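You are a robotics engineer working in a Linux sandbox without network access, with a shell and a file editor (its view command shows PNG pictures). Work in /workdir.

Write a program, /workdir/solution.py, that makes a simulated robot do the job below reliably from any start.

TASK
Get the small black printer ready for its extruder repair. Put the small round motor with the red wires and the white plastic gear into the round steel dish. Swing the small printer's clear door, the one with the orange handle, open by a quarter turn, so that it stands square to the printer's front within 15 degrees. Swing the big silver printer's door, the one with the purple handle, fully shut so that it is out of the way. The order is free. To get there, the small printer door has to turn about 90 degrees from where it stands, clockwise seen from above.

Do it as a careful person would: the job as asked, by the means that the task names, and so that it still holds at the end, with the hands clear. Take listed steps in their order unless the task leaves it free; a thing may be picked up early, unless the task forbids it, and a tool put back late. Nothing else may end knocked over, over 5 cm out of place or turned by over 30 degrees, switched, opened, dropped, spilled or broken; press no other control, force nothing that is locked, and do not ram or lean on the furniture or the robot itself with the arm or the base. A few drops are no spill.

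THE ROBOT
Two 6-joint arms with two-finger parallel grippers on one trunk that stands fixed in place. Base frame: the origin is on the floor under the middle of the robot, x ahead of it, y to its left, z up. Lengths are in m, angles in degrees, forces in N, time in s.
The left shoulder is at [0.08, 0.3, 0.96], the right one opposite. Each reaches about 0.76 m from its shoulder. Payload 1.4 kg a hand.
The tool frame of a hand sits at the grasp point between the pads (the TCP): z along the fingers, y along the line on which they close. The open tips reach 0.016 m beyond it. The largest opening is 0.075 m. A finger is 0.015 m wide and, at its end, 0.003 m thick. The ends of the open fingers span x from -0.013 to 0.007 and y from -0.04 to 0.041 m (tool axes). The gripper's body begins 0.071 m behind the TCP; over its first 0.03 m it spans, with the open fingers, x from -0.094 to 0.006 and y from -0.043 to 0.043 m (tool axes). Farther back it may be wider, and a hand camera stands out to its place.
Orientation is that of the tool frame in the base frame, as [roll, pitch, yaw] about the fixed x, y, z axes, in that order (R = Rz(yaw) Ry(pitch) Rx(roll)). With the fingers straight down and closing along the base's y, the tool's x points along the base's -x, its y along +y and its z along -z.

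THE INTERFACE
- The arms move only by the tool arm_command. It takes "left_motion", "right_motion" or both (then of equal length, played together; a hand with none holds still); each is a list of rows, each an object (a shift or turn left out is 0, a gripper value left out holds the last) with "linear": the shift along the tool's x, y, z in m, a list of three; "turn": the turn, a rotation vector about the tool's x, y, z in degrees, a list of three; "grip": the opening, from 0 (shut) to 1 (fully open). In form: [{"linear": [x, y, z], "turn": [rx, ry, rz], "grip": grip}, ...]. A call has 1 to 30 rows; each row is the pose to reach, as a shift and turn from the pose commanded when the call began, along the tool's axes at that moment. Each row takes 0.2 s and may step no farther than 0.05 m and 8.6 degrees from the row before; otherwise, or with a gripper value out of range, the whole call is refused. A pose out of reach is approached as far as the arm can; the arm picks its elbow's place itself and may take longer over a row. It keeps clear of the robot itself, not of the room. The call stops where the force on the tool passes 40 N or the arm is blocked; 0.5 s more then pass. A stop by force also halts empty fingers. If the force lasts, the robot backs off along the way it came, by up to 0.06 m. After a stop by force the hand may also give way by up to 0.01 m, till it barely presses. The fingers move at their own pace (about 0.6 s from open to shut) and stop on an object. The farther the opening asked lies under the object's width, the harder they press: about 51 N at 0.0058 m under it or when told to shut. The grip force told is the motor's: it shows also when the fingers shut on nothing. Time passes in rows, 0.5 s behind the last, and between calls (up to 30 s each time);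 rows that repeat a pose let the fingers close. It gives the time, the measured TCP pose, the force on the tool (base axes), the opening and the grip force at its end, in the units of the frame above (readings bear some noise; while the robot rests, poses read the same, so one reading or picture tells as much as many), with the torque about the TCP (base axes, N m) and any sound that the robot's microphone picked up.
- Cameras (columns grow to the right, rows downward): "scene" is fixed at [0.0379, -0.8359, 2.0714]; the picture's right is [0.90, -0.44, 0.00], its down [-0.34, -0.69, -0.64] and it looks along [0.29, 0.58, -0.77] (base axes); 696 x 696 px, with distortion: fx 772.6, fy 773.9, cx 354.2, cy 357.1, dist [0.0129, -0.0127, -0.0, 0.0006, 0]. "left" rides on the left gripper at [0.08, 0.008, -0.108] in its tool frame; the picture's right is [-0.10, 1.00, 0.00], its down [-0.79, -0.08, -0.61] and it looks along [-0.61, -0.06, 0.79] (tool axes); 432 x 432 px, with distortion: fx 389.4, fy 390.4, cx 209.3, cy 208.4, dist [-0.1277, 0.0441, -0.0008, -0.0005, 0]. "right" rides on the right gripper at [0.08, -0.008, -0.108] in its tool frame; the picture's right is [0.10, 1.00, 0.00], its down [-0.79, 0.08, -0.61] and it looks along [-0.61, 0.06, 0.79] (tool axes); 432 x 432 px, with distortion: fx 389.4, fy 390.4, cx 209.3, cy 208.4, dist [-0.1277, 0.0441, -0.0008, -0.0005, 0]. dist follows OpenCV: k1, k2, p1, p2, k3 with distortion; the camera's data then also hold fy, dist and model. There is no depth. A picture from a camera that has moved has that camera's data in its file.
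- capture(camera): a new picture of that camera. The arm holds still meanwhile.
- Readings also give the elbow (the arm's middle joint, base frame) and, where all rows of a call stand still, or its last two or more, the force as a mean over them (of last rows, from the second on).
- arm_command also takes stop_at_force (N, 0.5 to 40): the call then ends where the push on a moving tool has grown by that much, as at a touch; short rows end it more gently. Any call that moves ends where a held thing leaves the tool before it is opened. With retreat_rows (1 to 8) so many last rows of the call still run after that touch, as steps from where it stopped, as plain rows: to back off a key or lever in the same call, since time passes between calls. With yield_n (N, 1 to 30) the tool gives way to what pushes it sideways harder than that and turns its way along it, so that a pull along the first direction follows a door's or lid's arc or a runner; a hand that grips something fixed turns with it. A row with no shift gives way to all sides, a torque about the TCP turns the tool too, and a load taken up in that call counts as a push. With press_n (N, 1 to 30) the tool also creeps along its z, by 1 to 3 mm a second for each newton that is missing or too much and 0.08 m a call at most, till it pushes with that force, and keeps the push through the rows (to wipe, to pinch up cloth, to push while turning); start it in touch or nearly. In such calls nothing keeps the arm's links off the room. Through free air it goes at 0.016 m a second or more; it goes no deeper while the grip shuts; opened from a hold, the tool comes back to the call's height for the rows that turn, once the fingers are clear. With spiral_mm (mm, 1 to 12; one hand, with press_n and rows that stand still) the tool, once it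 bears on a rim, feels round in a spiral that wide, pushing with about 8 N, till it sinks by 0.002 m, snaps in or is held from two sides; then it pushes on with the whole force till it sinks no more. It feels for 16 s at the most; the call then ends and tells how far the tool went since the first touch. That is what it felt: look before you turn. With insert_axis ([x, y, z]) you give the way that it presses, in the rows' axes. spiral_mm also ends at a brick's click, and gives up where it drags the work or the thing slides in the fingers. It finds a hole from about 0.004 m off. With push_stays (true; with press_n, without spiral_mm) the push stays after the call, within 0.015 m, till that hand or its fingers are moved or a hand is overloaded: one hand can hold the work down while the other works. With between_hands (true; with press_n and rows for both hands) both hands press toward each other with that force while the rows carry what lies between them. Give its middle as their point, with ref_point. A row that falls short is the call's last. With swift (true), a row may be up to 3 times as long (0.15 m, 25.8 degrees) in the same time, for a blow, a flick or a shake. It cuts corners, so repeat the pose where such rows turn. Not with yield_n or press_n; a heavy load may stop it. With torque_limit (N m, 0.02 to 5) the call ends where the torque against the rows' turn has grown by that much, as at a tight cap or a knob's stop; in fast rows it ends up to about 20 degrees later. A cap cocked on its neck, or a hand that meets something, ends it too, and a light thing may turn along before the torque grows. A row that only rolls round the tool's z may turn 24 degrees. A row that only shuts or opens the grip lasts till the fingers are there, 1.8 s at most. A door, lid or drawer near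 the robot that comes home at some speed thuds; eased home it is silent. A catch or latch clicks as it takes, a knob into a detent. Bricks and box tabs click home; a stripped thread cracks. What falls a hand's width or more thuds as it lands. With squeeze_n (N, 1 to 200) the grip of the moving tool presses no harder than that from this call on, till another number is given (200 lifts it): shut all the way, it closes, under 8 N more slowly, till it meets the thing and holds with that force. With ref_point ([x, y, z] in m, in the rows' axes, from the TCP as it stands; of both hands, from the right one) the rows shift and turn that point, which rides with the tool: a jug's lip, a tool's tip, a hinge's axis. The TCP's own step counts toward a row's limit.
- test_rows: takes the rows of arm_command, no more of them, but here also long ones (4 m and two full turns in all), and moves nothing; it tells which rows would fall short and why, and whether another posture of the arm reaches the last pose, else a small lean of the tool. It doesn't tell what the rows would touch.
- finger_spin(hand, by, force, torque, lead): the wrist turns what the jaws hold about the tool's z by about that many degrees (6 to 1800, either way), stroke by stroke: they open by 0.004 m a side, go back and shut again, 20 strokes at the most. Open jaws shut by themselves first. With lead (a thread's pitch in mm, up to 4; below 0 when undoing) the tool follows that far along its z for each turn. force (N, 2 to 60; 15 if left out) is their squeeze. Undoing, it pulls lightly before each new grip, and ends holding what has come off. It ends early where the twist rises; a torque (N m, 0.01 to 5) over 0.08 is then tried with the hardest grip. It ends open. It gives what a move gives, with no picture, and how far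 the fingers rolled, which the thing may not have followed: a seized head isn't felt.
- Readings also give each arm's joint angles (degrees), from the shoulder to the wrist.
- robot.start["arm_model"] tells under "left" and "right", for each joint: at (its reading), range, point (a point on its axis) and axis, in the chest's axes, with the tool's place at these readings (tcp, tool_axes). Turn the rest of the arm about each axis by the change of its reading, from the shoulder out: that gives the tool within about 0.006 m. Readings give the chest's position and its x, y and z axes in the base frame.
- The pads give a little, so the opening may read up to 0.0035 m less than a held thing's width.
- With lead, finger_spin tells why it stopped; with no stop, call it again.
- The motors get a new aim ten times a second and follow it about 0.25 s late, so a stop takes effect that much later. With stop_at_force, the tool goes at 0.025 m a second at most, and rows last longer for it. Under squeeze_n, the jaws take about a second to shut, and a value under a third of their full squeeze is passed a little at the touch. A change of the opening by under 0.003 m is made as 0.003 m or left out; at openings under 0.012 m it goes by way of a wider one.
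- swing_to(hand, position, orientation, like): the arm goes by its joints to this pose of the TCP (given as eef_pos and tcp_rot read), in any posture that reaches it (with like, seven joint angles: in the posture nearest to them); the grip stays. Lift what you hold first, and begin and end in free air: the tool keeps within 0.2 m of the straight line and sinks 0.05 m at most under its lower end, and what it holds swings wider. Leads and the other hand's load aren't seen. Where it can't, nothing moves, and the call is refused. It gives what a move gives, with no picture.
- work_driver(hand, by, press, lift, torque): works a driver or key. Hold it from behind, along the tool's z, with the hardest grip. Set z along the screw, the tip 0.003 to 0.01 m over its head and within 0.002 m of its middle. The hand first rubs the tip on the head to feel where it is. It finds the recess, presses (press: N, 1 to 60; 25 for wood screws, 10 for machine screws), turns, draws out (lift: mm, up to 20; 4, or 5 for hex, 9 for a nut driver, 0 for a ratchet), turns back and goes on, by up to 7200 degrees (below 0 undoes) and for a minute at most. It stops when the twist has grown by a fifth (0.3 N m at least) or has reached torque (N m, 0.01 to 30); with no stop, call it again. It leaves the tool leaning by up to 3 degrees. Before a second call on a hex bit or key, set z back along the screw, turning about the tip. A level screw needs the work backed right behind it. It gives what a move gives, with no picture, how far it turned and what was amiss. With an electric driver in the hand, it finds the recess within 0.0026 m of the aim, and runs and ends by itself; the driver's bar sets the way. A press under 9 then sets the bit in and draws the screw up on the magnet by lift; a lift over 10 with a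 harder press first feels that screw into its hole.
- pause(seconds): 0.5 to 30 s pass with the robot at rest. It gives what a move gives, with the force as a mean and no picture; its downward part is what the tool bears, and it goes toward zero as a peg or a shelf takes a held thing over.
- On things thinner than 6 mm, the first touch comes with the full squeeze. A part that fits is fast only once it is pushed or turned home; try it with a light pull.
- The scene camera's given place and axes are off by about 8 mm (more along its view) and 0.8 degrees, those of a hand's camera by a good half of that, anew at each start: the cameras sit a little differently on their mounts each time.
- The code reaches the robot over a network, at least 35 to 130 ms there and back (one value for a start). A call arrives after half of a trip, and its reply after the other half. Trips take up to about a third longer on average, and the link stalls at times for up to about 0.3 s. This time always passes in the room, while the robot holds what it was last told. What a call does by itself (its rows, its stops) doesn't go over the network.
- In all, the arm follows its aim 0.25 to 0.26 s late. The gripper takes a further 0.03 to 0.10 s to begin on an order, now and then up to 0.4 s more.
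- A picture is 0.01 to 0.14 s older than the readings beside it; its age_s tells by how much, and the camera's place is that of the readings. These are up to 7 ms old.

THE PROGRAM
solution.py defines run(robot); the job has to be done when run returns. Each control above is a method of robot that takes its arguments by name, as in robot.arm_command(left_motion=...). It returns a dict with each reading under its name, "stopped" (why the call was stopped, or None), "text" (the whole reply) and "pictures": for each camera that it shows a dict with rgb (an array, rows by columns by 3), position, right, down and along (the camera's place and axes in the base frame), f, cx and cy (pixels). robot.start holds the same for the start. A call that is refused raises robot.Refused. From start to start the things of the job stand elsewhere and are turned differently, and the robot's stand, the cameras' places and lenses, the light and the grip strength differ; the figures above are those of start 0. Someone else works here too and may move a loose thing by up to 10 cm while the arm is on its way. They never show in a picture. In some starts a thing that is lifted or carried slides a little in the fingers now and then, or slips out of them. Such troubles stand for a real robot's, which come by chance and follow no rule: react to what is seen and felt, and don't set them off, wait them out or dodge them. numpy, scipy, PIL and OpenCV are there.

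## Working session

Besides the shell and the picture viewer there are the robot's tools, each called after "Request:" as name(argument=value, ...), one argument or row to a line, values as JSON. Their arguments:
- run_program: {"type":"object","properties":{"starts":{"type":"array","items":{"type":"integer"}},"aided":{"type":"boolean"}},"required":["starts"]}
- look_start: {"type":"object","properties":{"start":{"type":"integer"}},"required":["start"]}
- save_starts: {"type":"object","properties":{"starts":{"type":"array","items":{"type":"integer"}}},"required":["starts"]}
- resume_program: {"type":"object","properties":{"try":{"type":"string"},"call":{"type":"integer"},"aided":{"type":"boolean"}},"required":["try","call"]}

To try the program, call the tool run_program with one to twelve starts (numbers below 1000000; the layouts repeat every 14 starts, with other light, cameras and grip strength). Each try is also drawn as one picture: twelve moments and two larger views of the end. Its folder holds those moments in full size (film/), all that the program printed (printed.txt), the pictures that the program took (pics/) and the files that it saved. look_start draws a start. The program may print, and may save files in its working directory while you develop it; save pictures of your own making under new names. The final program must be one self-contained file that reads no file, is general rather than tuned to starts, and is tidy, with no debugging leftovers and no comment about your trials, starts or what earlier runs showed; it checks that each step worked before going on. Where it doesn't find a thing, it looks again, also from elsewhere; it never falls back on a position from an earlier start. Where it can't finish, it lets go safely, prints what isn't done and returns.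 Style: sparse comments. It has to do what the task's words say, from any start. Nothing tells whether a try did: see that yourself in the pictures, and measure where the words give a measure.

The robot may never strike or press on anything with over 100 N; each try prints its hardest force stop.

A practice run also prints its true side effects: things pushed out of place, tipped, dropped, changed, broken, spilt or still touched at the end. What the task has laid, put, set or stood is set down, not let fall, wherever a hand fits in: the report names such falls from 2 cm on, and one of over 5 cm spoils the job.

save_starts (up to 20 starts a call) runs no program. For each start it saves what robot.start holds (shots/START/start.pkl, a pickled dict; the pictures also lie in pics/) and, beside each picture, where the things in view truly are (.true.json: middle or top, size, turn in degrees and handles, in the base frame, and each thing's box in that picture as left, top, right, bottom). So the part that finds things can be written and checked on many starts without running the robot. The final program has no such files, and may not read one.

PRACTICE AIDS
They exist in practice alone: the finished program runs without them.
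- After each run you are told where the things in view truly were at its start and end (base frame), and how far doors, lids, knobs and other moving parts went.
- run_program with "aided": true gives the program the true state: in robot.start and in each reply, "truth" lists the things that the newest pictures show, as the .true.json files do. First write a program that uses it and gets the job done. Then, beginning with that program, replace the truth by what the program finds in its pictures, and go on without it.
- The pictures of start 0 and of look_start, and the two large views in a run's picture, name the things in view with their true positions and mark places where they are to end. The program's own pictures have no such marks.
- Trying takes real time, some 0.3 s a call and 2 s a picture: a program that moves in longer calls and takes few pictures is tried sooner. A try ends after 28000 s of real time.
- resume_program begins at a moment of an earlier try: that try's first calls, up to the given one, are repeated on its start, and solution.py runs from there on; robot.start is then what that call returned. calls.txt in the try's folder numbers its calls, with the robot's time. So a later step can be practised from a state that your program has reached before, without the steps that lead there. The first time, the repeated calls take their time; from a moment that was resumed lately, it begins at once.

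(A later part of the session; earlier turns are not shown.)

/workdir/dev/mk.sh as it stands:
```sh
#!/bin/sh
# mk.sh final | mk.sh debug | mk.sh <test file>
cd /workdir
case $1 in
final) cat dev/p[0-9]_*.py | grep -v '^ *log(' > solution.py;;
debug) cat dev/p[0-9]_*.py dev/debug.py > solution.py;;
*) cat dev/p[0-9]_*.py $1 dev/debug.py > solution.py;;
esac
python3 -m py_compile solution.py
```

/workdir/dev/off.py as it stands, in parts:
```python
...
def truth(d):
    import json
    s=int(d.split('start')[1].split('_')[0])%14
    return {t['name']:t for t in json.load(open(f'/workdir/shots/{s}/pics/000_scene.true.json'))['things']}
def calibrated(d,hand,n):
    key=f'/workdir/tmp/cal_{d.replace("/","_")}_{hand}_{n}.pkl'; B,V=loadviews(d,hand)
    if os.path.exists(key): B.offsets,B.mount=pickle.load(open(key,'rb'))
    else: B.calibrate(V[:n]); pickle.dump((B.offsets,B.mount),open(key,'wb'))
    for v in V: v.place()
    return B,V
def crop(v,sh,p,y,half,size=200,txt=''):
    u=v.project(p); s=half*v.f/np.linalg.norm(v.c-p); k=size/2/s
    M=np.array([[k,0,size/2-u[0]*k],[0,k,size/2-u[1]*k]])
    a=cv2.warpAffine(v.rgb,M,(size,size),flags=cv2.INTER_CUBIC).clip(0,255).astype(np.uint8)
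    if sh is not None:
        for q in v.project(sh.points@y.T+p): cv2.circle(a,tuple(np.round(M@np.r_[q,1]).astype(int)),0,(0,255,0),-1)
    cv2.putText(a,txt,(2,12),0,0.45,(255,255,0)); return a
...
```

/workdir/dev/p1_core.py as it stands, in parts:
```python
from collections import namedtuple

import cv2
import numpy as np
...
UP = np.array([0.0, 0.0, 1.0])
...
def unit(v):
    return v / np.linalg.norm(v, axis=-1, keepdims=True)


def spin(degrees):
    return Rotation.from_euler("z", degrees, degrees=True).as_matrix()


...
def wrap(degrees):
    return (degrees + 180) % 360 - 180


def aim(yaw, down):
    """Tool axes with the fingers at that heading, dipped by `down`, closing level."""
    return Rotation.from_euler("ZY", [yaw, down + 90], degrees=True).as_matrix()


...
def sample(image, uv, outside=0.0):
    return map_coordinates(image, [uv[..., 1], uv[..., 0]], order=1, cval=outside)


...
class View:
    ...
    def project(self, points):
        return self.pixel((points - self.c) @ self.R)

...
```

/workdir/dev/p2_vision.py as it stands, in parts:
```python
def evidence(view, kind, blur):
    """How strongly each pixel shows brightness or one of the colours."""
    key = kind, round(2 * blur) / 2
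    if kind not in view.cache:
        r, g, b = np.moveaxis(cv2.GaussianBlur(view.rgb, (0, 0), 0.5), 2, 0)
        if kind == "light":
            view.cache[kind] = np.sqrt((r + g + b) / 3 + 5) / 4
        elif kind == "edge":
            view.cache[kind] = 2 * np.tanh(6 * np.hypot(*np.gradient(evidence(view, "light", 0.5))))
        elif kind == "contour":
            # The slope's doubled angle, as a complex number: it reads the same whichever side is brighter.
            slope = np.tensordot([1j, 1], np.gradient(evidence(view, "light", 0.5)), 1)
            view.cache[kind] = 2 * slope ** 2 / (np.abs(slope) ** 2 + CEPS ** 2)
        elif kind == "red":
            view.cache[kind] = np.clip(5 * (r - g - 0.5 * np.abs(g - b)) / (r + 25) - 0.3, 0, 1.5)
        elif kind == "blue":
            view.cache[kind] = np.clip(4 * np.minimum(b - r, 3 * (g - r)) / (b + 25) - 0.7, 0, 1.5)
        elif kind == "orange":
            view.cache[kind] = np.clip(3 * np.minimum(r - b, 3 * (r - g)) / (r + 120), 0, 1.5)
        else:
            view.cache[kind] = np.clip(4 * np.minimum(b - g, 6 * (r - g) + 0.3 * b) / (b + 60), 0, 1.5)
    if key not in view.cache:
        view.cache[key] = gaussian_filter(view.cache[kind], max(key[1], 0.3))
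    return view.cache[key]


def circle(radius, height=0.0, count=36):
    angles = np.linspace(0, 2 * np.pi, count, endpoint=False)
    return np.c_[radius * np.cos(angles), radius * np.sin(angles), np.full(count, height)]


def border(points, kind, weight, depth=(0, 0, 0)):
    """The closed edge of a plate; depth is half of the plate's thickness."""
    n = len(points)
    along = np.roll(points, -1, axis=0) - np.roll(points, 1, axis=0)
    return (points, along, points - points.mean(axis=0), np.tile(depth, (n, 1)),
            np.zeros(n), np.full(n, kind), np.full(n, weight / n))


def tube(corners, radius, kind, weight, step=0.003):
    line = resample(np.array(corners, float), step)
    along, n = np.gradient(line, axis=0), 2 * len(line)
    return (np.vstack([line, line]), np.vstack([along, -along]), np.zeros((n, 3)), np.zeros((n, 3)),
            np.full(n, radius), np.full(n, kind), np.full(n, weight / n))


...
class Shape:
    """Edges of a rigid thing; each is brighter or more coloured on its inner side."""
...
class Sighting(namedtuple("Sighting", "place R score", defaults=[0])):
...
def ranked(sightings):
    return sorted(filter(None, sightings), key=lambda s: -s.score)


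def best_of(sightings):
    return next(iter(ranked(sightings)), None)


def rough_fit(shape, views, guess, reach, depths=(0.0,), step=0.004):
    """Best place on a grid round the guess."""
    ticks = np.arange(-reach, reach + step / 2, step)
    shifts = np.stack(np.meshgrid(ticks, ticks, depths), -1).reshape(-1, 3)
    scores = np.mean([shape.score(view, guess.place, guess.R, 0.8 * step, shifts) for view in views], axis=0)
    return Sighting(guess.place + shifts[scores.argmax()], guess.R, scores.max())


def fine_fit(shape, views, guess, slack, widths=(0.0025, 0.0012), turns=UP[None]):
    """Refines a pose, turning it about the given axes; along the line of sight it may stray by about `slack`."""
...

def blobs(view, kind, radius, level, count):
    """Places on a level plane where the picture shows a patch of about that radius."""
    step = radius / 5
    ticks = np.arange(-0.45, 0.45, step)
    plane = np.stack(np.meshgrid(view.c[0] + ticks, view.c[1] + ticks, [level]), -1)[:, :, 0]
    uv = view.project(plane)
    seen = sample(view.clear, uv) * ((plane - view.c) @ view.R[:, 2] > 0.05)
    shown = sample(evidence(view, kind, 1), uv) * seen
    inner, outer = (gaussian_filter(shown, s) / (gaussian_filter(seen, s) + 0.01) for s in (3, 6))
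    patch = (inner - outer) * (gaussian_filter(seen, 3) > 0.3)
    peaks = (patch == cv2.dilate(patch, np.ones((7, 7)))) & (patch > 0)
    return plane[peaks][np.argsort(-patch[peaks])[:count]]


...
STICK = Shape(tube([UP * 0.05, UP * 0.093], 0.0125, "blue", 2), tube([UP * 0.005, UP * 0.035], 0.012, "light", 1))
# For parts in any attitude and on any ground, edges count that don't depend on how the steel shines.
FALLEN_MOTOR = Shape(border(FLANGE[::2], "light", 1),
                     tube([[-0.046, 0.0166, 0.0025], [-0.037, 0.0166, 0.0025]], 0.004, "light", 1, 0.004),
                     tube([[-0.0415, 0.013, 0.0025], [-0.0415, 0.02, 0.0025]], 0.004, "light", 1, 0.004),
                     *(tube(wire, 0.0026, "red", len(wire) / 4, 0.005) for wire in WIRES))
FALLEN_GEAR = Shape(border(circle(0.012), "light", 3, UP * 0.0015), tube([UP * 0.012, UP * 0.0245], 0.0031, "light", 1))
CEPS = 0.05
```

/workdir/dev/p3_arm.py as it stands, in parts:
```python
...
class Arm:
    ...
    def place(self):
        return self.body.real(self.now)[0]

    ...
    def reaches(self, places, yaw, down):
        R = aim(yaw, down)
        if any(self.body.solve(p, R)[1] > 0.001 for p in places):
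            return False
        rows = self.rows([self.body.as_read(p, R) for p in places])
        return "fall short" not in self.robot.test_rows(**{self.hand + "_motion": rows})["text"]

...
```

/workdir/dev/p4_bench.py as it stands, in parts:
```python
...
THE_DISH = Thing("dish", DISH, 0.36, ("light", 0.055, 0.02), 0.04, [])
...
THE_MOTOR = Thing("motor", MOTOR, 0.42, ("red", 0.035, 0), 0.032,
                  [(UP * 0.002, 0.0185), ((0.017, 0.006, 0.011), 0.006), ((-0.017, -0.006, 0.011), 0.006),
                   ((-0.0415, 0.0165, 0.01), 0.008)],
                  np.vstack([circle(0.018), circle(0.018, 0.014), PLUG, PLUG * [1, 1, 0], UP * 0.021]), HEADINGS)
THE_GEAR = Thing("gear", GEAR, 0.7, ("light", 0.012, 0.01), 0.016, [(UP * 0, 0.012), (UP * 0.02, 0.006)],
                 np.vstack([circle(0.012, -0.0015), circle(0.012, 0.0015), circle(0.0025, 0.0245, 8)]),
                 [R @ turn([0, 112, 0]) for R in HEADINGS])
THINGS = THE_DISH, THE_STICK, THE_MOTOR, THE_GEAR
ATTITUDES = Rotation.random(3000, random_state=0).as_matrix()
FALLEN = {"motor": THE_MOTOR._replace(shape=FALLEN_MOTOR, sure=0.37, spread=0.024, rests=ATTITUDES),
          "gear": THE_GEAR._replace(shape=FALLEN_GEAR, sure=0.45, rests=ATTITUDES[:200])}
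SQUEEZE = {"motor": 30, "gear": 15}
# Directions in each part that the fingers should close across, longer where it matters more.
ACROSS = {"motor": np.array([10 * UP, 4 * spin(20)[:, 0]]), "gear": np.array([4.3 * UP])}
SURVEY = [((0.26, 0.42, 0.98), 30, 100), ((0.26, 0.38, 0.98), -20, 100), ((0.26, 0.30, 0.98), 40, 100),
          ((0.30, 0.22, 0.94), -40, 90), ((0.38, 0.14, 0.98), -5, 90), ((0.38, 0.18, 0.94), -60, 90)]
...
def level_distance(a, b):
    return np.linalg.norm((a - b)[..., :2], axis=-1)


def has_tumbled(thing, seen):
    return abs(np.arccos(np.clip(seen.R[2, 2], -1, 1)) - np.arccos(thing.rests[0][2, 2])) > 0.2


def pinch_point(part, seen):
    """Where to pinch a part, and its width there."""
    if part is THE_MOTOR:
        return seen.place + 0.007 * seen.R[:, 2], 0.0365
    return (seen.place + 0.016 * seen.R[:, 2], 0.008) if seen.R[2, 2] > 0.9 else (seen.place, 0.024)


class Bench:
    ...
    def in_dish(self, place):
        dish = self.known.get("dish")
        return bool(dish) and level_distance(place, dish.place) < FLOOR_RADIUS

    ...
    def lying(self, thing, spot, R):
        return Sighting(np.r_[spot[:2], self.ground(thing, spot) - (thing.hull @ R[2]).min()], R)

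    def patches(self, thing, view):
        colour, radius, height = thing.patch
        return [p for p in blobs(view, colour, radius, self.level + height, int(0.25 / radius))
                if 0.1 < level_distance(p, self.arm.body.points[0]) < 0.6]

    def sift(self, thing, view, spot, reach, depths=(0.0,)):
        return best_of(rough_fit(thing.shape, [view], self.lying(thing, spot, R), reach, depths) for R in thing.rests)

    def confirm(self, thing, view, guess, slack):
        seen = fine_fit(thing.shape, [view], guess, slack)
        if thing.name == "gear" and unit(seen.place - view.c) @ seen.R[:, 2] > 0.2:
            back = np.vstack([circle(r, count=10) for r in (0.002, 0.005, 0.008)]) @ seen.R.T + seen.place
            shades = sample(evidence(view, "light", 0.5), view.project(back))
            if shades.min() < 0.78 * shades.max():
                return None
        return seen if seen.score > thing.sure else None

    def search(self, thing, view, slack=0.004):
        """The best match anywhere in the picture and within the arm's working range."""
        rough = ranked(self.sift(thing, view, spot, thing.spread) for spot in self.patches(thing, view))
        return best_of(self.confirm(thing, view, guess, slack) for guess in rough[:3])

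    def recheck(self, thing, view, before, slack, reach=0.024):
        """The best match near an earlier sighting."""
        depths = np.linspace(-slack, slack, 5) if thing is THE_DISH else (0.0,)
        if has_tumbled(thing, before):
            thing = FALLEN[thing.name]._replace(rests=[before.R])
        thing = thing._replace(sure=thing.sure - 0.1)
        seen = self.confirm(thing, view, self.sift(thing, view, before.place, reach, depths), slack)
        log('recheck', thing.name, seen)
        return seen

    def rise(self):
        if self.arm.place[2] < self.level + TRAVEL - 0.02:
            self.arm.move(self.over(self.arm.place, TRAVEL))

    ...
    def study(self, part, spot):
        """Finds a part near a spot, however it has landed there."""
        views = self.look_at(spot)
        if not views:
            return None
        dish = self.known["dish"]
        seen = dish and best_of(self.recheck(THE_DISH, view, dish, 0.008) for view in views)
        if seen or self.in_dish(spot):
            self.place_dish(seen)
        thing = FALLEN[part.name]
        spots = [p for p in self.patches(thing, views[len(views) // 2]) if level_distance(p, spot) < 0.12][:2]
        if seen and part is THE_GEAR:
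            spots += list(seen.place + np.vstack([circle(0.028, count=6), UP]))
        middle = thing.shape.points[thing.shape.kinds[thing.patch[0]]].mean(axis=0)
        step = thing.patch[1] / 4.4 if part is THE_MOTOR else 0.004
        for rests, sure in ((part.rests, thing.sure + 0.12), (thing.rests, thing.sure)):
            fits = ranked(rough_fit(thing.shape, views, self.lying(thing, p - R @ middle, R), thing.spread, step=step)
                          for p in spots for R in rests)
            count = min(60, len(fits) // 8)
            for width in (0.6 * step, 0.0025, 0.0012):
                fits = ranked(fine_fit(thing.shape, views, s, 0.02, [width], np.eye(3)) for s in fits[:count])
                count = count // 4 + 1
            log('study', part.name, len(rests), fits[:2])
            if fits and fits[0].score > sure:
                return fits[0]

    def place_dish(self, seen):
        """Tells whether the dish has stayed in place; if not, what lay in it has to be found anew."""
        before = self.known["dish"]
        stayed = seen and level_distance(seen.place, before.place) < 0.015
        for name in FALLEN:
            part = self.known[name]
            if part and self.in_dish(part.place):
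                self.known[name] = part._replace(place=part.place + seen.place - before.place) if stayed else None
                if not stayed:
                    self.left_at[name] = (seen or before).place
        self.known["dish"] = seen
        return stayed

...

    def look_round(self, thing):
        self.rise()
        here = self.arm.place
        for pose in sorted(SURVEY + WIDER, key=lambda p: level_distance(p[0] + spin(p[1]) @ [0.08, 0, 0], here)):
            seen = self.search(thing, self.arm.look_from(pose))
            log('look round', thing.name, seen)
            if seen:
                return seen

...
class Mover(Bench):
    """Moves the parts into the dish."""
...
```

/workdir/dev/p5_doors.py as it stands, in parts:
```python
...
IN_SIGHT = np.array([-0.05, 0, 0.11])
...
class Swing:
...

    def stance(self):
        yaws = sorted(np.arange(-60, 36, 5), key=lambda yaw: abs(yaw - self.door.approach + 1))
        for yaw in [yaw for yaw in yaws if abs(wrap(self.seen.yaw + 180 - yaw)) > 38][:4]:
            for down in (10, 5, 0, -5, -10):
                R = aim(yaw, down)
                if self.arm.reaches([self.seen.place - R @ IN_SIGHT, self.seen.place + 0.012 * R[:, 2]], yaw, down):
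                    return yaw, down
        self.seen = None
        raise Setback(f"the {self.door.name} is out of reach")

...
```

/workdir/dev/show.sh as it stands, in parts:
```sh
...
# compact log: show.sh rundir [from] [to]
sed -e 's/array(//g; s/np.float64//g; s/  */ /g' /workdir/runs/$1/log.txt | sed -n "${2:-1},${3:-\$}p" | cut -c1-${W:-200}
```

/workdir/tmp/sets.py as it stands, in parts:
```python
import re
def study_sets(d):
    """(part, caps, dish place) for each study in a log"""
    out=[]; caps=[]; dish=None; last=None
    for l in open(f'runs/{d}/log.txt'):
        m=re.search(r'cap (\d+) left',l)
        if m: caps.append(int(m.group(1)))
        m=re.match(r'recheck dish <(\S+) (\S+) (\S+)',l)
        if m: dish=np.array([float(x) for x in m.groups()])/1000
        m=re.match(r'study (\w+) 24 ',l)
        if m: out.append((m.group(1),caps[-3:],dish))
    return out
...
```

```bash
cd /workdir; python3 - <<'E'
p='dev/p2_vision.py'; s=open(p).read()
def rep(a,b):
    global s
    assert s.count(a)==1,(s.count(a),a); s=s.replace(a,b)
rep("CEPS = 0.05\n",""); rep("CEPS ** 2","0.0025")
rep('''FALLEN_GEAR = Shape(border(circle(0.012), "light", 3, UP * 0.0015), tube([UP * 0.012, UP * 0.0245], 0.0031, "light", 1))
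''','''FALLEN_GEAR = Shape(*(border(circle(0.012), kind, 3, UP * 0.0015) for kind in ("light", "contour")),
                    tube([UP * 0.008, UP * 0.0245], 0.0031, "contour", 1))
''')
rep('''def blobs(''','''def narrow_down(shape, views, fits, count, widths, slack, turns=UP[None]):
    """Refines ever fewer of the best fits ever more finely."""
    for width in widths:
        fits = ranked(fine_fit(shape, views, fit, slack, [width], turns) for fit in ranked(fits)[:count])
        count = count // 3
    return fits


def blobs(''')
open(p,'w').write(s)
p='dev/p4_bench.py'; s=open(p).read()
a=s.index('        thing = FALLEN[part.name]\n        spots'); b=s.index('    def place_dish')
s=s[:a]+'''        found = self.seek_in_dish(part, views) if seen else None
        if not found or found.score < 0.55:
            found = best_of([found, self.seek_fallen(part, views, spot)])
        return found

    def seek_in_dish(self, part, views):
        def room(seen):
            return self.room(part.hull @ seen.R.T + seen.place, part, True)

        shape, dish = FALLEN[part.name].shape, self.known["dish"]
        spots = np.mgrid[-36:37:9, -36:37:9, 0:1].reshape(3, -1).T / 1000 + dish.place
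        guesses = [self.lying(part, spot, R) for spot in spots if self.in_dish(spot) for R in part.rests + [np.eye(3)]]
        fits = [rough_fit(shape, views, guess, 0.003, step=0.003) for guess in guesses if room(guess) > -0.006]
        best = best_of(s for s in narrow_down(shape, views, fits, 27, (0.002, 0.0012), 0.004) if room(s) > -0.004)
        log('study in dish', part.name, best)
        return best if best and best.score > SURE_IN_DISH[part.name] else None

    def seek_fallen(self, part, views, spot):
        thing = FALLEN[part.name]
        shape, (colour, radius, _) = thing.shape, thing.patch
        middle, step = shape.points[shape.kinds[colour]].mean(axis=0), max(0.004, radius / 4.4)
        spots = []
        for view in views:
            near = [p for p in self.patches(thing, view) if level_distance(p, spot) < 0.12][:2]
            spots += [p for p in near if all(level_distance(p, other) > thing.spread / 2 for other in spots)]
        fits = [rough_fit(shape, views, self.lying(thing, p - R @ middle, R), thing.spread, step=step)
                for p in spots for R in thing.rests]
        best = best_of(narrow_down(shape, views, fits, 54, (0.6 * step, 0.0025, 0.0012), 0.02, np.eye(3)))
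        log('study fallen', part.name, len(spots), best)
        return best if best and best.score > thing.sure else None

'''+s[b:]
rep('''sure=0.45, rests=ATTITUDES[:200])}
''','''sure=0.65, rests=ATTITUDES[:200])}
SURE_IN_DISH = {"motor": 0.37, "gear": 0.43}
''')
open(p,'w').write(s)
E
cat > tmp/s1.py <<'E'
exec(open('/workdir/dev/off.py').read()); exec(open('tmp/sets.py').read())
import types
def log(*a):
    if a[0].startswith('study'): print('  ',a[0][6:],*a[2:],end='')
if len(sys.argv)>3: exec(sys.argv[3])
cases=[]
for d in sorted(glob.glob('runs/01[34]*')):
    d=d[5:]; S=study_sets(d); g=[s for s in S if s[0]=='gear'][0]
    cases+=[(d,'motor',S[0][1],S[0][2],'in'),(d,'gear',g[1],g[2],'in'),(d,'gear',S[0][1],S[0][2],'none')]
for d,part,c,kind in [('012_start16','motor',20,'lean'),('012_start17','motor',14,'lean'),('012_start18','motor',14,'lean'),('012_start16','motor',14,'flat'),('012_start15','gear',44,'up'),('012_start17','gear',39,'up'),('012_start19','gear',44,'in'),('012_start15','gear',38,'lean'),('012_start16','gear',25,'lean'),('012_start14','gear',50,'lean'),('012_start19','motor',44,'none'),('012_start15','motor',44,'none')]:
    cases.append((d,part,[c,c+1,c+2],None,kind))
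cases.append(('007_start8','motor',[9,12,13],None,'wheel'))
for d,part,caps,dish,kind in [c for c in cases if c[1]==sys.argv[1]][eval(sys.argv[2])]:
    B,V=calibrated('runs/'+d,'left',6); vs=[V[c] for c in caps]; P=THE_MOTOR if part=='motor' else THE_GEAR
    M=Mover(types.SimpleNamespace(body=B)); M.level=0.75; M.known=dict.fromkeys(['dish','motor','gear','glue stick'])
    D=best_of(M.search(THE_DISH,v,0.02) for v in vs); M.known['dish']=D; M.level=D.place[2]
    T={}; [T.update(v.truth) for v in vs]; t=T.get('small round motor' if part=='motor' else 'white gear')
    spot=D.place if kind in('in','none') else np.array(t['centre'])
    print(d[:3],d[9:],kind,end='')
    if part=='gear' and d[:3]>'012':
        m=re.search(r'study motor 24 \[<(\S+) (\S+) (\S+) yaw (\S+)',open(f'runs/{d}/log.txt').read()).groups()
        M.known['motor']=Sighting(np.array(m[:3],float)/1000,spin(float(m[3])))
    t0=time.time(); M.seek_in_dish(P,vs); t1=time.time(); M.seek_fallen(P,vs,spot); print('  t %.0f %.0f'%(t1-t0,time.time()-t1),flush=True)
E
(python3 tmp/s1.py gear "slice(None)" > tmp/o0.txt 2>&1 & timeout 560 python3 tmp/s1.py motor "slice(4,None)" > tmp/o1.txt 2>&1; wait); cat tmp/o0.txt tmp/o1.txt
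```

```text
013 0 in   in dish <405.1 252.0 771.2 yaw -113 tilt 112 s0.78>   fallen 6 <405.2 251.9 771.0 yaw -38 tilt 113 s0.78>  t 4 18
013 0 none   in dish <358.1 226.3 757.1 yaw 37 tilt 0 s0.46>   fallen 5 <358.4 226.0 756.3 yaw -84 tilt 7 s0.47>  t 4 18
013 3 in   in dish <305.2 124.6 767.6 yaw -72 tilt 112 s0.71>   fallen 5 <296.2 97.6 782.0 yaw 25 tilt 64 s0.53>  t 5 19
013 3 none   in dish <308.0 126.7 776.0 yaw -49 tilt 112 s0.35>   fallen 6 <273.1 200.7 767.6 yaw 3 tilt 100 s0.57>  t 5 19
014 1 in   in dish <364.4 234.1 772.6 yaw -135 tilt 112 s0.60>   fallen 5 <364.4 234.1 772.6 yaw -64 tilt 112 s0.60>  t 4 16
014 1 none   in dish None   fallen 6 <425.0 279.6 782.5 yaw 109 tilt 68 s0.62>  t 5 20
014 10 in   in dish <342.8 185.0 771.1 yaw -116 tilt 112 s0.74>   fallen 5 <309.0 214.0 763.5 yaw 37 tilt 99 s0.50>  t 5 18
014 10 none   in dish <360.5 181.1 770.7 yaw -81 tilt 112 s0.37>   fallen 6 <383.8 250.7 783.6 yaw 169 tilt 63 s0.54>  t 5 18
014 2 in   in dish <341.1 165.9 775.2 yaw 154 tilt 112 s0.47>   fallen 5 <300.2 228.4 771.0 yaw -152 tilt 95 s0.59>  t 5 17
014 2 none   in dish <291.2 193.5 758.9 yaw 2 tilt 0 s0.39>   fallen 5 <303.2 229.6 775.2 yaw -127 tilt 102 s0.56>  t 4 17
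014 4 in   in dish <329.7 209.6 768.8 yaw -40 tilt 112 s0.75>   fallen 5 <329.9 209.7 768.3 yaw 89 tilt 113 s0.77>  t 4 17
014 4 none   in dish <302.4 192.3 773.0 yaw -180 tilt 112 s0.39>   fallen 6 <392.9 163.7 772.7 yaw 85 tilt 61 s0.67>  t 4 17
014 6 in   in dish <282.9 235.3 774.1 yaw -87 tilt 112 s0.71>   fallen 5 <282.9 235.4 774.3 yaw 39 tilt 113 s0.72>  t 4 16
014 6 none   in dish <262.1 248.2 768.9 yaw -174 tilt 112 s0.38>   fallen 5 <358.2 228.0 768.1 yaw 37 tilt 56 s0.64>  t 4 15
014 8 in   in dish <289.1 234.3 772.5 yaw 15 tilt 112 s0.57>   fallen 5 <353.6 260.9 781.0 yaw -83 tilt 58 s0.60>  t 4 16
014 8 none   in dish <278.8 211.0 765.6 yaw -140 tilt 112 s0.44>   fallen 5 <362.1 213.1 775.8 yaw 148 tilt 61 s0.63>  t 4 17
012 15 up   in dish <425.1 260.6 770.3 yaw -101 tilt 112 s0.32>   fallen 4 <349.6 294.7 750.4 yaw 170 tilt 3 s0.88>  t 5 16
012 17 up   in dish <251.6 133.4 771.4 yaw -155 tilt 112 s0.36>   fallen 4 <293.4 212.7 757.0 yaw 126 tilt 19 s0.77>  t 5 17
012 19 in   in dish <332.7 262.6 774.3 yaw -0 tilt 112 s0.62>   fallen 5 <333.4 261.7 773.1 yaw -117 tilt 116 s0.67>  t 5 17
012 15 lean   in dish <404.7 266.7 773.4 yaw -114 tilt 112 s0.30>   fallen 4 <344.5 299.5 760.9 yaw 148 tilt 112 s0.87>  t 5 16
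012 16 lean   in dish <348.3 224.2 773.1 yaw 58 tilt 112 s0.34>   fallen 5 <352.3 263.6 761.7 yaw 98 tilt 112 s0.81>  t 5 18
012 14 lean   in dish <415.7 265.6 767.7 yaw -99 tilt 112 s0.41>   fallen 4 <327.6 285.8 760.4 yaw 19 tilt 114 s0.88>  t 5 16
014 2 in   in dish <311.7 177.0 764.3 yaw -124 tilt 0 s0.56>   fallen 5 <311.9 176.8 763.5 yaw -124 tilt 2 s0.57>  t 3 71
014 4 in   in dish <354.0 193.9 761.3 yaw 26 tilt 0 s0.48>   fallen 3 <354.0 193.8 760.8 yaw 25 tilt 1 s0.48>  t 4 49
014 6 in   in dish <303.4 267.0 762.5 yaw 120 tilt 0 s0.53>   fallen 4 <303.9 266.2 759.9 yaw 119 tilt 7 s0.58>  t 4 61
014 8 in   in dish <316.5 246.3 760.0 yaw 93 tilt 0 s0.52>   fallen 4 <316.4 245.5 757.3 yaw 92 tilt 8 s0.57>  t 4 60
012 16 lean   in dish <347.2 167.5 758.3 yaw 42 tilt 0 s0.12>   fallen 4 <381.4 135.3 766.8 yaw 92 tilt 35 s0.45>  t 3 52
012 17 lean   in dish <264.0 154.1 763.3 yaw 107 tilt 0 s0.11>   fallen 4 <335.7 90.6 764.1 yaw 13 tilt 45 s0.46>  t 3 53
012 18 lean   in dish <358.3 170.2 757.1 yaw 32 tilt 0 s0.12>   fallen 2 <405.6 139.6 762.3 yaw -33 tilt 38 s0.48>  t 3 33
012 16 flat   in dish <354.9 173.9 757.9 yaw 63 tilt 0 s0.12>   fallen 4 <405.7 126.4 752.5 yaw 118 tilt 5 s0.61>  t 3 57
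012 19 none   in dish <318.3 219.6 769.1 yaw -86 tilt 0 s0.20>   fallen 5 <378.4 266.7 758.6 yaw -27 tilt 106 s0.33>  t 4 70
```

```bash
cd /workdir; python3 - <<'E'
p='dev/p2_vision.py'; s=open(p).read()
def rep(a,b):
    global s
    assert s.count(a)==1,(s.count(a),a); s=s.replace(a,b)
rep('''FALLEN_GEAR = Shape(*(border(circle(0.012), kind, 3, UP * 0.0015) for kind in ("light", "contour")),
                    tube(''','''GEAR_ON_STEEL = Shape(*(border(circle(0.012), kind, 3, UP * 0.0015) for kind in ("light", "contour")),
                      tube(''')
rep("# For parts in any attitude and on any ground, edges count that don't depend on how the steel shines.\n","# The flange's shine counts for less where the motor is tipped or lies on steel.\n")
open(p,'w').write(s)
p='dev/p4_bench.py'; s=open(p).read()
a=s.index('ATTITUDES = '); b=s.index('SQUEEZE = ')
s=s[:a]+'''FALLEN = {"motor": THE_MOTOR._replace(shape=FALLEN_MOTOR, sure=0.37, spread=0.024,
                                      rests=Rotation.random(3000, random_state=0).as_matrix()),
          "gear": THE_GEAR._replace(rests=THE_GEAR.rests + [np.eye(3)])}
ON_STEEL = {"motor": THE_MOTOR._replace(shape=FALLEN_MOTOR, sure=0.33),
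            "gear": FALLEN["gear"]._replace(shape=GEAR_ON_STEEL, sure=0.43)}
'''+s[b:]
rep("if not found or found.score < 0.55:","if not found or found.score < ON_STEEL[part.name].sure + 0.1:")
rep('''        shape, dish = FALLEN[part.name].shape, self.known["dish"]
        spots = np.mgrid[-36:37:9, -36:37:9, 0:1].reshape(3, -1).T / 1000 + dish.place
        guesses = [self.lying(part, spot, R) for spot in spots if self.in_dish(spot) for R in part.rests + [np.eye(3)]]
        fits = [rough_fit(shape, views, guess, 0.003, step=0.003) for guess in guesses if room(guess) > -0.006]
        best = best_of(s for s in narrow_down(shape, views, fits, 27, (0.002, 0.0012), 0.004) if room(s) > -0.004)
        log('study in dish', part.name, best)
        return best if best and best.score > SURE_IN_DISH[part.name] else None
''','''        thing = ON_STEEL[part.name]
        spots = np.mgrid[-36:37:9, -36:37:9, 0:1].reshape(3, -1).T / 1000 + self.known["dish"].place
        guesses = [self.lying(part, spot, R) for spot in spots if self.in_dish(spot) for R in thing.rests]
        fits = [rough_fit(thing.shape, views, guess, 0.003, step=0.003) for guess in guesses if room(guess) > -0.006]
        fits = narrow_down(thing.shape, views, fits, 27, (0.002, 0.0012), 0.004)
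        log('study in dish', part.name, [(s, round(room(s) * 1000)) for s in fits[:1]])
        return best_of(s for s in fits if s.score > thing.sure and room(s) > -0.005)
''')
rep('''        best = best_of(narrow_down(shape, views, fits, 54, (0.6 * step, 0.0025, 0.0012), 0.02, np.eye(3)))
        log('study fallen', part.name, len(spots), best)
        return best if best and best.score > thing.sure else None
''','''        turns = np.eye(3) if part is THE_MOTOR else UP[None]
        fits = narrow_down(shape, views, fits, 54, (0.6 * step, 0.0025, 0.0012), 0.02, turns)
        log('study fallen', part.name, len(spots), fits[:1])
        return best_of(s for s in fits if s.score > thing.sure)
''')
open(p,'w').write(s)
E
(python3 tmp/s1.py gear "slice(0,None,2)" > tmp/o0.txt 2>&1 & python3 tmp/s1.py gear "slice(1,None,2)" > tmp/o1.txt 2>&1; wait); cat tmp/o0.txt tmp/o1.txt | cut -c1-150; grep -n 'SETBACK' -B12 -A8 runs/014_start10/log.txt | sed -e 's/np.float64//g; s/  */ /g' | cut -c1-150 | tail -24
```

```text
013 0 in   in dish [(<405.1 252.0 771.2 yaw -113 tilt 112 s0.78>, 2)]   fallen 6 [<405.3 251.9 771.3 yaw -116 tilt 112 s0.72>]  t 4 5
013 3 in   in dish [(<305.2 124.6 767.6 yaw -72 tilt 112 s0.71>, 4)]   fallen 5 [<330.6 117.9 776.6 yaw -32 tilt 112 s0.39>]  t 4 5
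014 1 in   in dish [(<364.4 234.1 772.6 yaw -135 tilt 112 s0.60>, 2)]   fallen 5 [<364.7 234.1 772.8 yaw -136 tilt 112 s0.46>]  t 4 5
014 10 in   in dish [(<342.8 185.0 771.1 yaw -116 tilt 112 s0.74>, 1)]   fallen 5 [<384.1 253.9 778.1 yaw 52 tilt 112 s0.41>]  t 4 6
014 2 in   in dish [(<341.1 165.9 775.2 yaw 154 tilt 112 s0.47>, 4)]   fallen 5 [<345.0 229.1 772.3 yaw -111 tilt 112 s0.42>]  t 4 5
014 4 in   in dish [(<329.7 209.6 768.8 yaw -40 tilt 112 s0.75>, 4)]   fallen 5 [<329.0 209.7 770.0 yaw -39 tilt 112 s0.67>]  t 4 5
014 6 in   in dish [(<282.9 235.3 774.1 yaw -87 tilt 112 s0.71>, 3)]   fallen 5 [<283.8 235.6 774.4 yaw -91 tilt 112 s0.63>]  t 4 5
014 8 in   in dish [(<289.1 234.3 772.5 yaw 15 tilt 112 s0.57>, 4)]   fallen 5 [<288.8 233.0 773.6 yaw 19 tilt 112 s0.45>]  t 4 5
012 15 up   in dish [(<425.1 260.6 770.3 yaw -101 tilt 112 s0.32>, 3)]   fallen 4 [<349.2 294.5 751.6 yaw 2 tilt 0 s0.74>]  t 5 6
012 19 in   in dish [(<332.7 262.6 774.3 yaw -0 tilt 112 s0.62>, 4)]   fallen 5 [<344.6 275.0 772.0 yaw -118 tilt 112 s0.42>]  t 5 6
012 16 lean   in dish [(<348.3 224.2 773.1 yaw 58 tilt 112 s0.34>, 1)]   fallen 5 [<352.1 263.9 762.2 yaw 176 tilt 112 s0.77>]  t 5 6
013 0 none   in dish [(<358.1 226.3 757.1 yaw 37 tilt 0 s0.46>, 0)]   fallen 5 [<414.1 278.2 775.1 yaw -120 tilt 112 s0.34>]  t 4 5
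013 3 none   in dish [(<270.2 132.5 775.6 yaw -65 tilt 112 s0.44>, -7)]   fallen 6 [<308.6 195.0 769.9 yaw -120 tilt 112 s0.37>]  t 4 6
014 1 none   in dish [(<431.3 275.5 780.8 yaw 49 tilt 112 s0.54>, -7)]   fallen 6 [<364.6 198.0 784.4 yaw -130 tilt 112 s0.36>]  t 4 5
014 10 none   in dish [(<382.0 252.9 784.4 yaw 49 tilt 112 s0.44>, -5)]   fallen 6 [<310.1 210.7 759.7 yaw 168 tilt 112 s0.37>]  t 4 5
014 2 none   in dish [(<291.2 193.5 758.9 yaw 2 tilt 0 s0.39>, -4)]   fallen 5 [<279.6 182.9 783.5 yaw 117 tilt 112 s0.32>]  t 4 5
014 4 none   in dish [(<306.8 185.1 764.8 yaw 155 tilt 112 s0.42>, -6)]   fallen 6 [<391.6 213.6 779.0 yaw 26 tilt 112 s0.48>]  t 4 5
014 6 none   in dish [(<310.7 239.1 766.1 yaw -48 tilt 112 s0.49>, -8)]   fallen 5 [<344.0 287.1 780.4 yaw 40 tilt 112 s0.49>]  t 4 5
014 8 none   in dish [(<335.0 281.2 778.6 yaw 65 tilt 112 s0.50>, -7)]   fallen 5 [<360.5 258.3 775.0 yaw 27 tilt 112 s0.45>]  t 4 5
012 17 up   in dish [(<251.6 133.4 771.4 yaw -155 tilt 112 s0.36>, 0)]   fallen 4 [<293.8 212.0 757.6 yaw 7 tilt 0 s0.72>]  t 5 6
012 15 lean   in dish [(<401.1 338.7 785.3 yaw 133 tilt 112 s0.33>, -5)]   fallen 4 [<344.7 299.6 760.7 yaw -156 tilt 112 s0.87>]  t 5 5
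012 14 lean   in dish [(<415.7 265.6 767.7 yaw -99 tilt 112 s0.41>, 1)]   fallen 4 [<328.1 286.0 760.0 yaw 140 tilt 112 s0.90>]  t 5 5
100-recheck dish <351.0 213.3 749.7 yaw 5 tilt 0 s0.77>
101-recheck dish <350.8 213.1 748.8 yaw 2 tilt 0 s0.68>
102-recheck dish <351.0 212.8 748.7 yaw 5 tilt 0 s0.72>
103-study motor 24 [<336.4 224.3 759.4 yaw 159 tilt 4 s0.47>]
104-study motor 3000 [<373.6 210.7 807.4 yaw 63 tilt 104 s0.32>, <328.2 193.8 784.4 yaw -162 tilt 52 s0.32>]
105- [82] l t160.5 n10 at [298.8 221.6 936.4] lag [-1.2 1.6 -3.5] [0.3 0.5 0.5] yaw -40 dn 90 F [ 0.5 0.9 -0.2] gap 74.6 
106- [83] cap 21 left
107-look round motor <338.4 223.0 760.1 yaw 149 tilt 0 s0.45>
108- [84] l t163.0 n2 at [298.9 221.6 936.5] lag [-1.1 1.6 -3.4] [0.3 0.5 0.5] yaw -40 dn 90 F [ 1.1 0.2 -1.5] gap 74.6 
109- [85] l t165.6 n10 at [ 421.1 258. 1018.4] lag [ 1.1 -1.9 -1.6] [ 0.1 0.4 -0.6] yaw 5 dn 45 F [ 4.3 -0.5 2.5] gap 74.6 
110- [86] cap 22 left
111-handle <829.9 198.5 1005.9 yaw -67 tilt 0 s0.87> [(174, 0.72), (174, 0.72), (-123, 0.87), (-67, 0.87)]
112:SETBACK the small printer's door is out of reach
113- [87] l t168.3 n2 at [ 421. 258. 1018.2] lag [ 1. -1.9 -1.8] [ 0.1 0.4 -0.6] yaw 5 dn 45 F [ 1.4 -1.7 1. ] gap 74.6 
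114- [88] l t169.1 n1 at [ 420.9 258.1 1018.2] lag [ 0.9 -1.9 -1.8] [ 0.1 0.4 -0.6] yaw 5 dn 45 F [ 2.5 -1. 1.6] gap 74.6 
115- [89] cap 23 left
116-handle <811.6 200.4 1006.1 yaw -123 tilt 0 s0.87> [(174, 0.72), (174, 0.72), (-123, 0.87), (-67, 0.87)]
117- [91] l t172.9 n8 at [704.9 208.1 946.8] lag [-1.9 -1.4 0.1] [-0.1 0.4 0.2] yaw -5 dn -5 F [-8. 0.4 3.3] gap 42.1 
118- [92] cap 24 left
119-handle <812.4 199.8 1010.4 yaw -132 tilt 0 s0.67> [(175, 0.56), (175, 0.56), (-132, 0.67), (-132, 0.67)]
120-missing 90
```

```bash
cd /workdir; python3 - <<'E'
p='dev/p4_bench.py'; s=open(p).read()
def rep(a,b):
    global s
    assert s.count(a)==1,(s.count(a),a); s=s.replace(a,b)
rep('THE_GEAR._replace(rests=THE_GEAR.rests + [np.eye(3)])}','THE_GEAR._replace(sure=0.6, rests=THE_GEAR.rests + [np.eye(3)])}')
rep("room(s) > -0.005)","room(s) > -0.003)")
rep('''    def look_round(self, thing):
        self.rise()
        here = self.arm.place
''','''    def look_round(self, thing):
        self.rise()
        here = self.arm.place
''')
open(p,'w').write(s)
p='dev/p5_doors.py'; s=open(p).read()
rep('''        for yaw in [yaw for yaw in yaws if abs(wrap(self.seen.yaw + 180 - yaw)) > 38][:4]:
            for down in (10, 5, 0, -5, -10):
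                R = aim(yaw, down)
                if self.arm.reaches([self.seen.place - R @ IN_SIGHT, self.seen.place + 0.012 * R[:, 2]], yaw, down):
                    return yaw, down
''','''        yaws = [yaw for yaw in yaws if abs(wrap(self.seen.yaw + 180 - yaw)) > 38][:4]
        for spare, yaw, down in product((0.012, 0, -0.015, -0.04), yaws, (10, 5, 0, -5, -10)):
            R = aim(yaw, down)
            if self.arm.reaches([self.seen.place - R @ IN_SIGHT, self.seen.place + spare * R[:, 2]], yaw, down):
                log('stance', spare, yaw, down)
                return yaw, down
''')
rep('''    def stance(self):
''','''    def stance(self):
        """Heading and dip from which the hand sees the bow from its side and reaches it, if possible with ease."""
''')
open(p,'w').write(s)
p='dev/p1_core.py'; s=open(p).read()
rep("from collections import namedtuple\n","from collections import namedtuple\nfrom itertools import product\n")
open(p,'w').write(s)
E
cat > tmp/g4.py <<'E'
exec(open('/workdir/dev/off.py').read())
B,V=calibrated('runs/014_start2','left',6)
c=int(sys.argv[1]); v=V[c]; p=np.array([.6506,.3782,.7656])
Image.fromarray(np.hstack([v.rgb.astype(np.uint8),crop(v,None,p,0,0.05,432)])).save('tmp/a.png')
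E
grep -B1 'look round gear <' runs/014_start2/log.txt; python3 tmp/g4.py $(grep -B1 'look round gear <' runs/014_start2/log.txt | head -1 | awk '{print $3}')
```

```text
   [88] cap 24 left
look round gear <650.6 378.2 765.6 yaw -30 tilt 112 s0.71>
```

View /workdir/tmp/a.png

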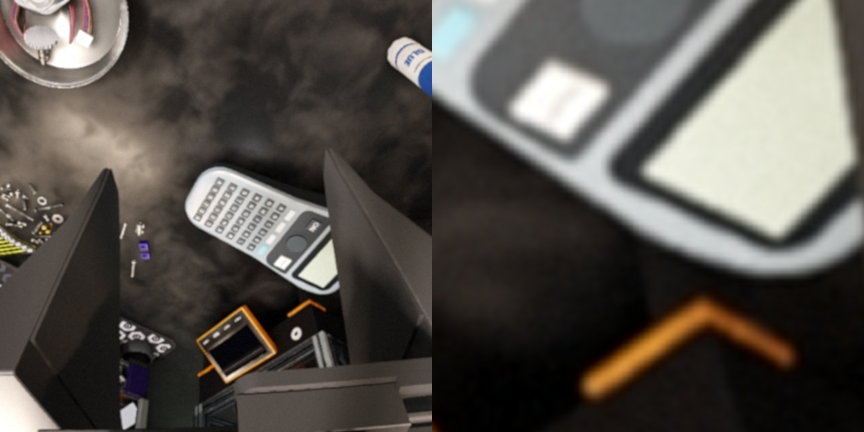

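```bash
cd /workdir; python3 - <<'E'
p='dev/p4_bench.py'; s=open(p).read()
def rep(a,b):
    global s
    assert s.count(a)==1,(s.count(a),a); s=s.replace(a,b)
a=s.index('    def confirm('); b=s.index('    def rise(')
s=s[:a]+'''    def search(self, thing, view, slack=0.004):
        """The best match anywhere in the picture and within the arm's working range."""
        rough = ranked(self.sift(thing, view, spot, thing.spread) for spot in self.patches(thing, view))
        fits = [fine_fit(thing.shape, [view], guess, slack) for guess in rough[:3]]
        return best_of(s for s in fits if s.score > thing.sure and (thing is not THE_GEAR or is_white_disc(view, s)))

    def recheck(self, thing, view, before, slack, reach=0.024):
        """The best match near an earlier sighting."""
        depths = np.linspace(-slack, slack, 5) if thing is THE_DISH else (0.0,)
        if has_tumbled(thing, before):
            thing = FALLEN[thing.name]._replace(rests=[before.R])
        seen = fine_fit(thing.shape, [view], self.sift(thing, view, before.place, reach, depths), slack)
        log('recheck', thing.name, seen)
        return seen if seen.score > thing.sure - 0.1 else None

'''+s[b:]
rep('''def pinch_point(''','''def is_white_disc(view, seen):
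    """A bright strip runs on past the disc's ends, and a washer or a key has no plain back."""
    def shades(points):
        return sample(evidence(view, "light", 0.5), view.project(seen.place + points))

    ray = unit(seen.place - view.c)
    ends = np.outer([-1, 1], unit(np.cross(ray, seen.R[:, 2])))
    back = shades(np.vstack([circle(r, count=10) for r in (0.002, 0.005, 0.008)]) @ seen.R.T)
    log('disc', seen, shades(0.016 * ends) / shades(0.008 * ends))
    return (shades(0.016 * ends) < 0.85 * shades(0.008 * ends)).all() and (
        ray @ seen.R[:, 2] < 0.2 or back.min() > 0.78 * back.max())


def pinch_point(''')
open(p,'w').write(s)
E
cat > tmp/g5.py <<'E'
exec(open('/workdir/dev/off.py').read())
import types,re
np.set_printoptions(precision=2)
L=[]
def log(*a):
    if a[0]=='disc': L.append(a[1:])
for d in sorted(glob.glob('runs/01[1-4]*'))[int(sys.argv[1])::2]:
    B,V=calibrated(d,'left',6); vs=V[:6]+(V[18:25] if d.endswith('014_start2') else [])
    M=Mover(types.SimpleNamespace(body=B)); M.level=0.75; M.known=dict.fromkeys(['dish','motor','gear','glue stick'])
    M.level=np.median([s.place[2] for s in ranked(M.search(THE_DISH,v,0.03) for v in vs[:4])])
    t=np.array(truth(d)['white gear']['centre']) if 'white gear' in truth(d) else np.array([v.truth['white gear']['centre'] for v in V if 'white gear' in v.truth][0])
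    out=[]
    for v in vs:
        L.clear(); r=M.search(THE_GEAR,v)
        for s,q in L: out.append('%s%.2f%s(%.2f)'%('' if level_distance(s.place,t)<0.045 else 'FALSE',s.score,'' if r and level_distance(r.place,s.place)<0.004 else 'x',q.max()))
    print(d[5:],' '.join(out),flush=True)
E
(python3 tmp/g5.py 0 > tmp/o0.txt 2>&1 & python3 tmp/g5.py 1 > tmp/o1.txt 2>&1; wait); cat tmp/o0.txt tmp/o1.txt | cut -c1-170
```

```text
011_start0 0.90(0.53) 0.88(0.56) 0.93(0.47)
011_start11 0.92(0.49) FALSE0.71x(0.85) 0.93(0.53) 0.95(0.45)
011_start3 0.92(0.50) 0.87(0.49) 0.90(0.50)
011_start6 0.87(0.38) 0.87(0.42)
012_start14 0.89(0.48) 0.88(0.59) 0.92(0.51)
012_start16 0.92(0.43) 0.91(0.44)
012_start18 0.78(0.71) 0.76(0.71) 0.83(0.65)
013_start0 0.90(0.53) 0.87(0.56) 0.93(0.47)
014_start1 0.95(0.51) 0.95(0.50) 0.91(0.47)
014_start2 0.92(0.47) 0.90(0.46) FALSE0.71x(0.99)
014_start6 0.85(0.39) 0.87(0.40)
011_start1 0.95(0.51) 0.95(0.50) 0.91(0.48)
011_start2 0.91(0.47) 0.91(0.46)
011_start5 0.91(0.42) 0.90(0.41) 0.94(0.43)
011_start7 0.83(0.53) FALSE0.73x(1.05) 0.82(0.53) 0.90(0.43) 0.94(0.47)
012_start15 0.92(0.54) 0.92(0.55) 0.88(0.51)
012_start17 0.91(0.46) 0.89(0.45) 0.92(0.47)
012_start19 0.90(0.42) 0.89(0.42) 0.93(0.45)
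013_start3 0.91(0.51) 0.87(0.52) 0.91(0.50)
014_start10 0.93(0.46) 0.92(0.46) FALSE0.71x(1.00) 0.94(0.47)
014_start4 0.81(0.75) 0.77(0.73) 0.81(0.76)
/workdir/dev/p4_bench.py:61: RuntimeWarning: invalid value encountered in divide
  log('disc', seen, shades(0.016 * ends) / shades(0.008 * ends))
014_start8 0.75x(nan) 0.88(0.65) 0.87(0.62)
```

```bash
cd /workdir; sed -i 's/< 0.85 \* shades(0.008/< 0.82 * shades(0.008/' dev/p4_bench.py; sed -i "/log('disc'/d" dev/p4_bench.py; cat > tmp/g6.py <<'E'
exec(open('/workdir/dev/off.py').read())
import types,re
THE_GEAR=THE_GEAR._replace(sure=0.52)
for d in sorted(glob.glob('runs/01[1-4]*'))[int(sys.argv[1])::2]:
    B,V=calibrated(d,'left',6); vs=V[:6]+(V[18:30] if d.endswith('013_start3') else [])
    M=Mover(types.SimpleNamespace(body=B)); M.level=0.75; M.known=dict.fromkeys(['dish','motor','gear','glue stick'])
    M.level=np.median([s.place[2] for s in ranked(M.search(THE_DISH,v,0.03) for v in vs[:4])])
    t=np.array(truth(d)['white gear']['centre']) if 'white gear' in truth(d) else np.array([v.truth['white gear']['centre'] for v in V if 'white gear' in v.truth][0])
    out=[]
    for v in vs:
        s=M.search(THE_GEAR,v)
        if s and level_distance(s.place,t)>0.045: out.append('%.2f@%.0f,%.0f'%(s.score,*s.place[:2]*1000))
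    if out: print(d[5:],' '.join(out),flush=True)
E
(python3 tmp/g6.py 0 > tmp/o0.txt 2>&1 & python3 tmp/g6.py 1 > tmp/o1.txt 2>&1; wait); cat tmp/o0.txt tmp/o1.txt | cut -c1-170
```

```text
011_start0 0.61@482,117
011_start3 0.54@384,20 0.53@586,342
011_start6 0.57@388,484 0.54@409,194 0.61@515,58
012_start14 0.61@491,134
012_start16 0.67@560,-10
013_start0 0.62@482,117
014_start1 0.54@472,109
014_start2 0.63@373,446 0.63@550,-14
014_start6 0.54@387,483 0.55@410,194 0.64@516,57
011_start2 0.61@371,448 0.62@547,-8
011_start5 0.55@488,47
011_start7 0.55@453,46
012_start17 0.60@407,24
012_start19 0.56@490,39
013_start3 0.55@380,19 0.54@585,347 0.60@392,353 0.55@416,537 0.63@614,354 0.67@464,655
014_start10 0.60@461,164 0.53@655,330
014_start8 0.54@408,421
```

```bash
cd /workdir; dev/mk.sh debug
cat > dev/sum.sh <<'E'
#!/bin/sh
# sum.sh NNN : short summary of the logs of one run
for d in /workdir/runs/$1_start*; do
echo "$(basename $d): $(grep 'SETBACK\|^study\|^look round.*<\|^missing\|^rebound\|^real\|^stance [-0]* ' $d/log.txt | sed -e 's/np.float64//g; s/study in dish \([a-z]\)[a-z]* .* s\([0-9.]*\)>, \([-0-9]*\).*/\1\2(\3)/; s/study fallen \([a-z]\)[a-z]* .* tilt \([0-9]*\) s\([0-9.]*\)>.*/F\1\3@\2/; s/\(missing\|rebound\) \([-0-9]*\)\.\([0-9]\).*/\1 \2.\3/; s/missing 90//; s/real time/rt/' | cut -c1-110 | tr '\n' ' ')"
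done
E
chmod +x dev/sum.sh
```

```text
(no output)
```

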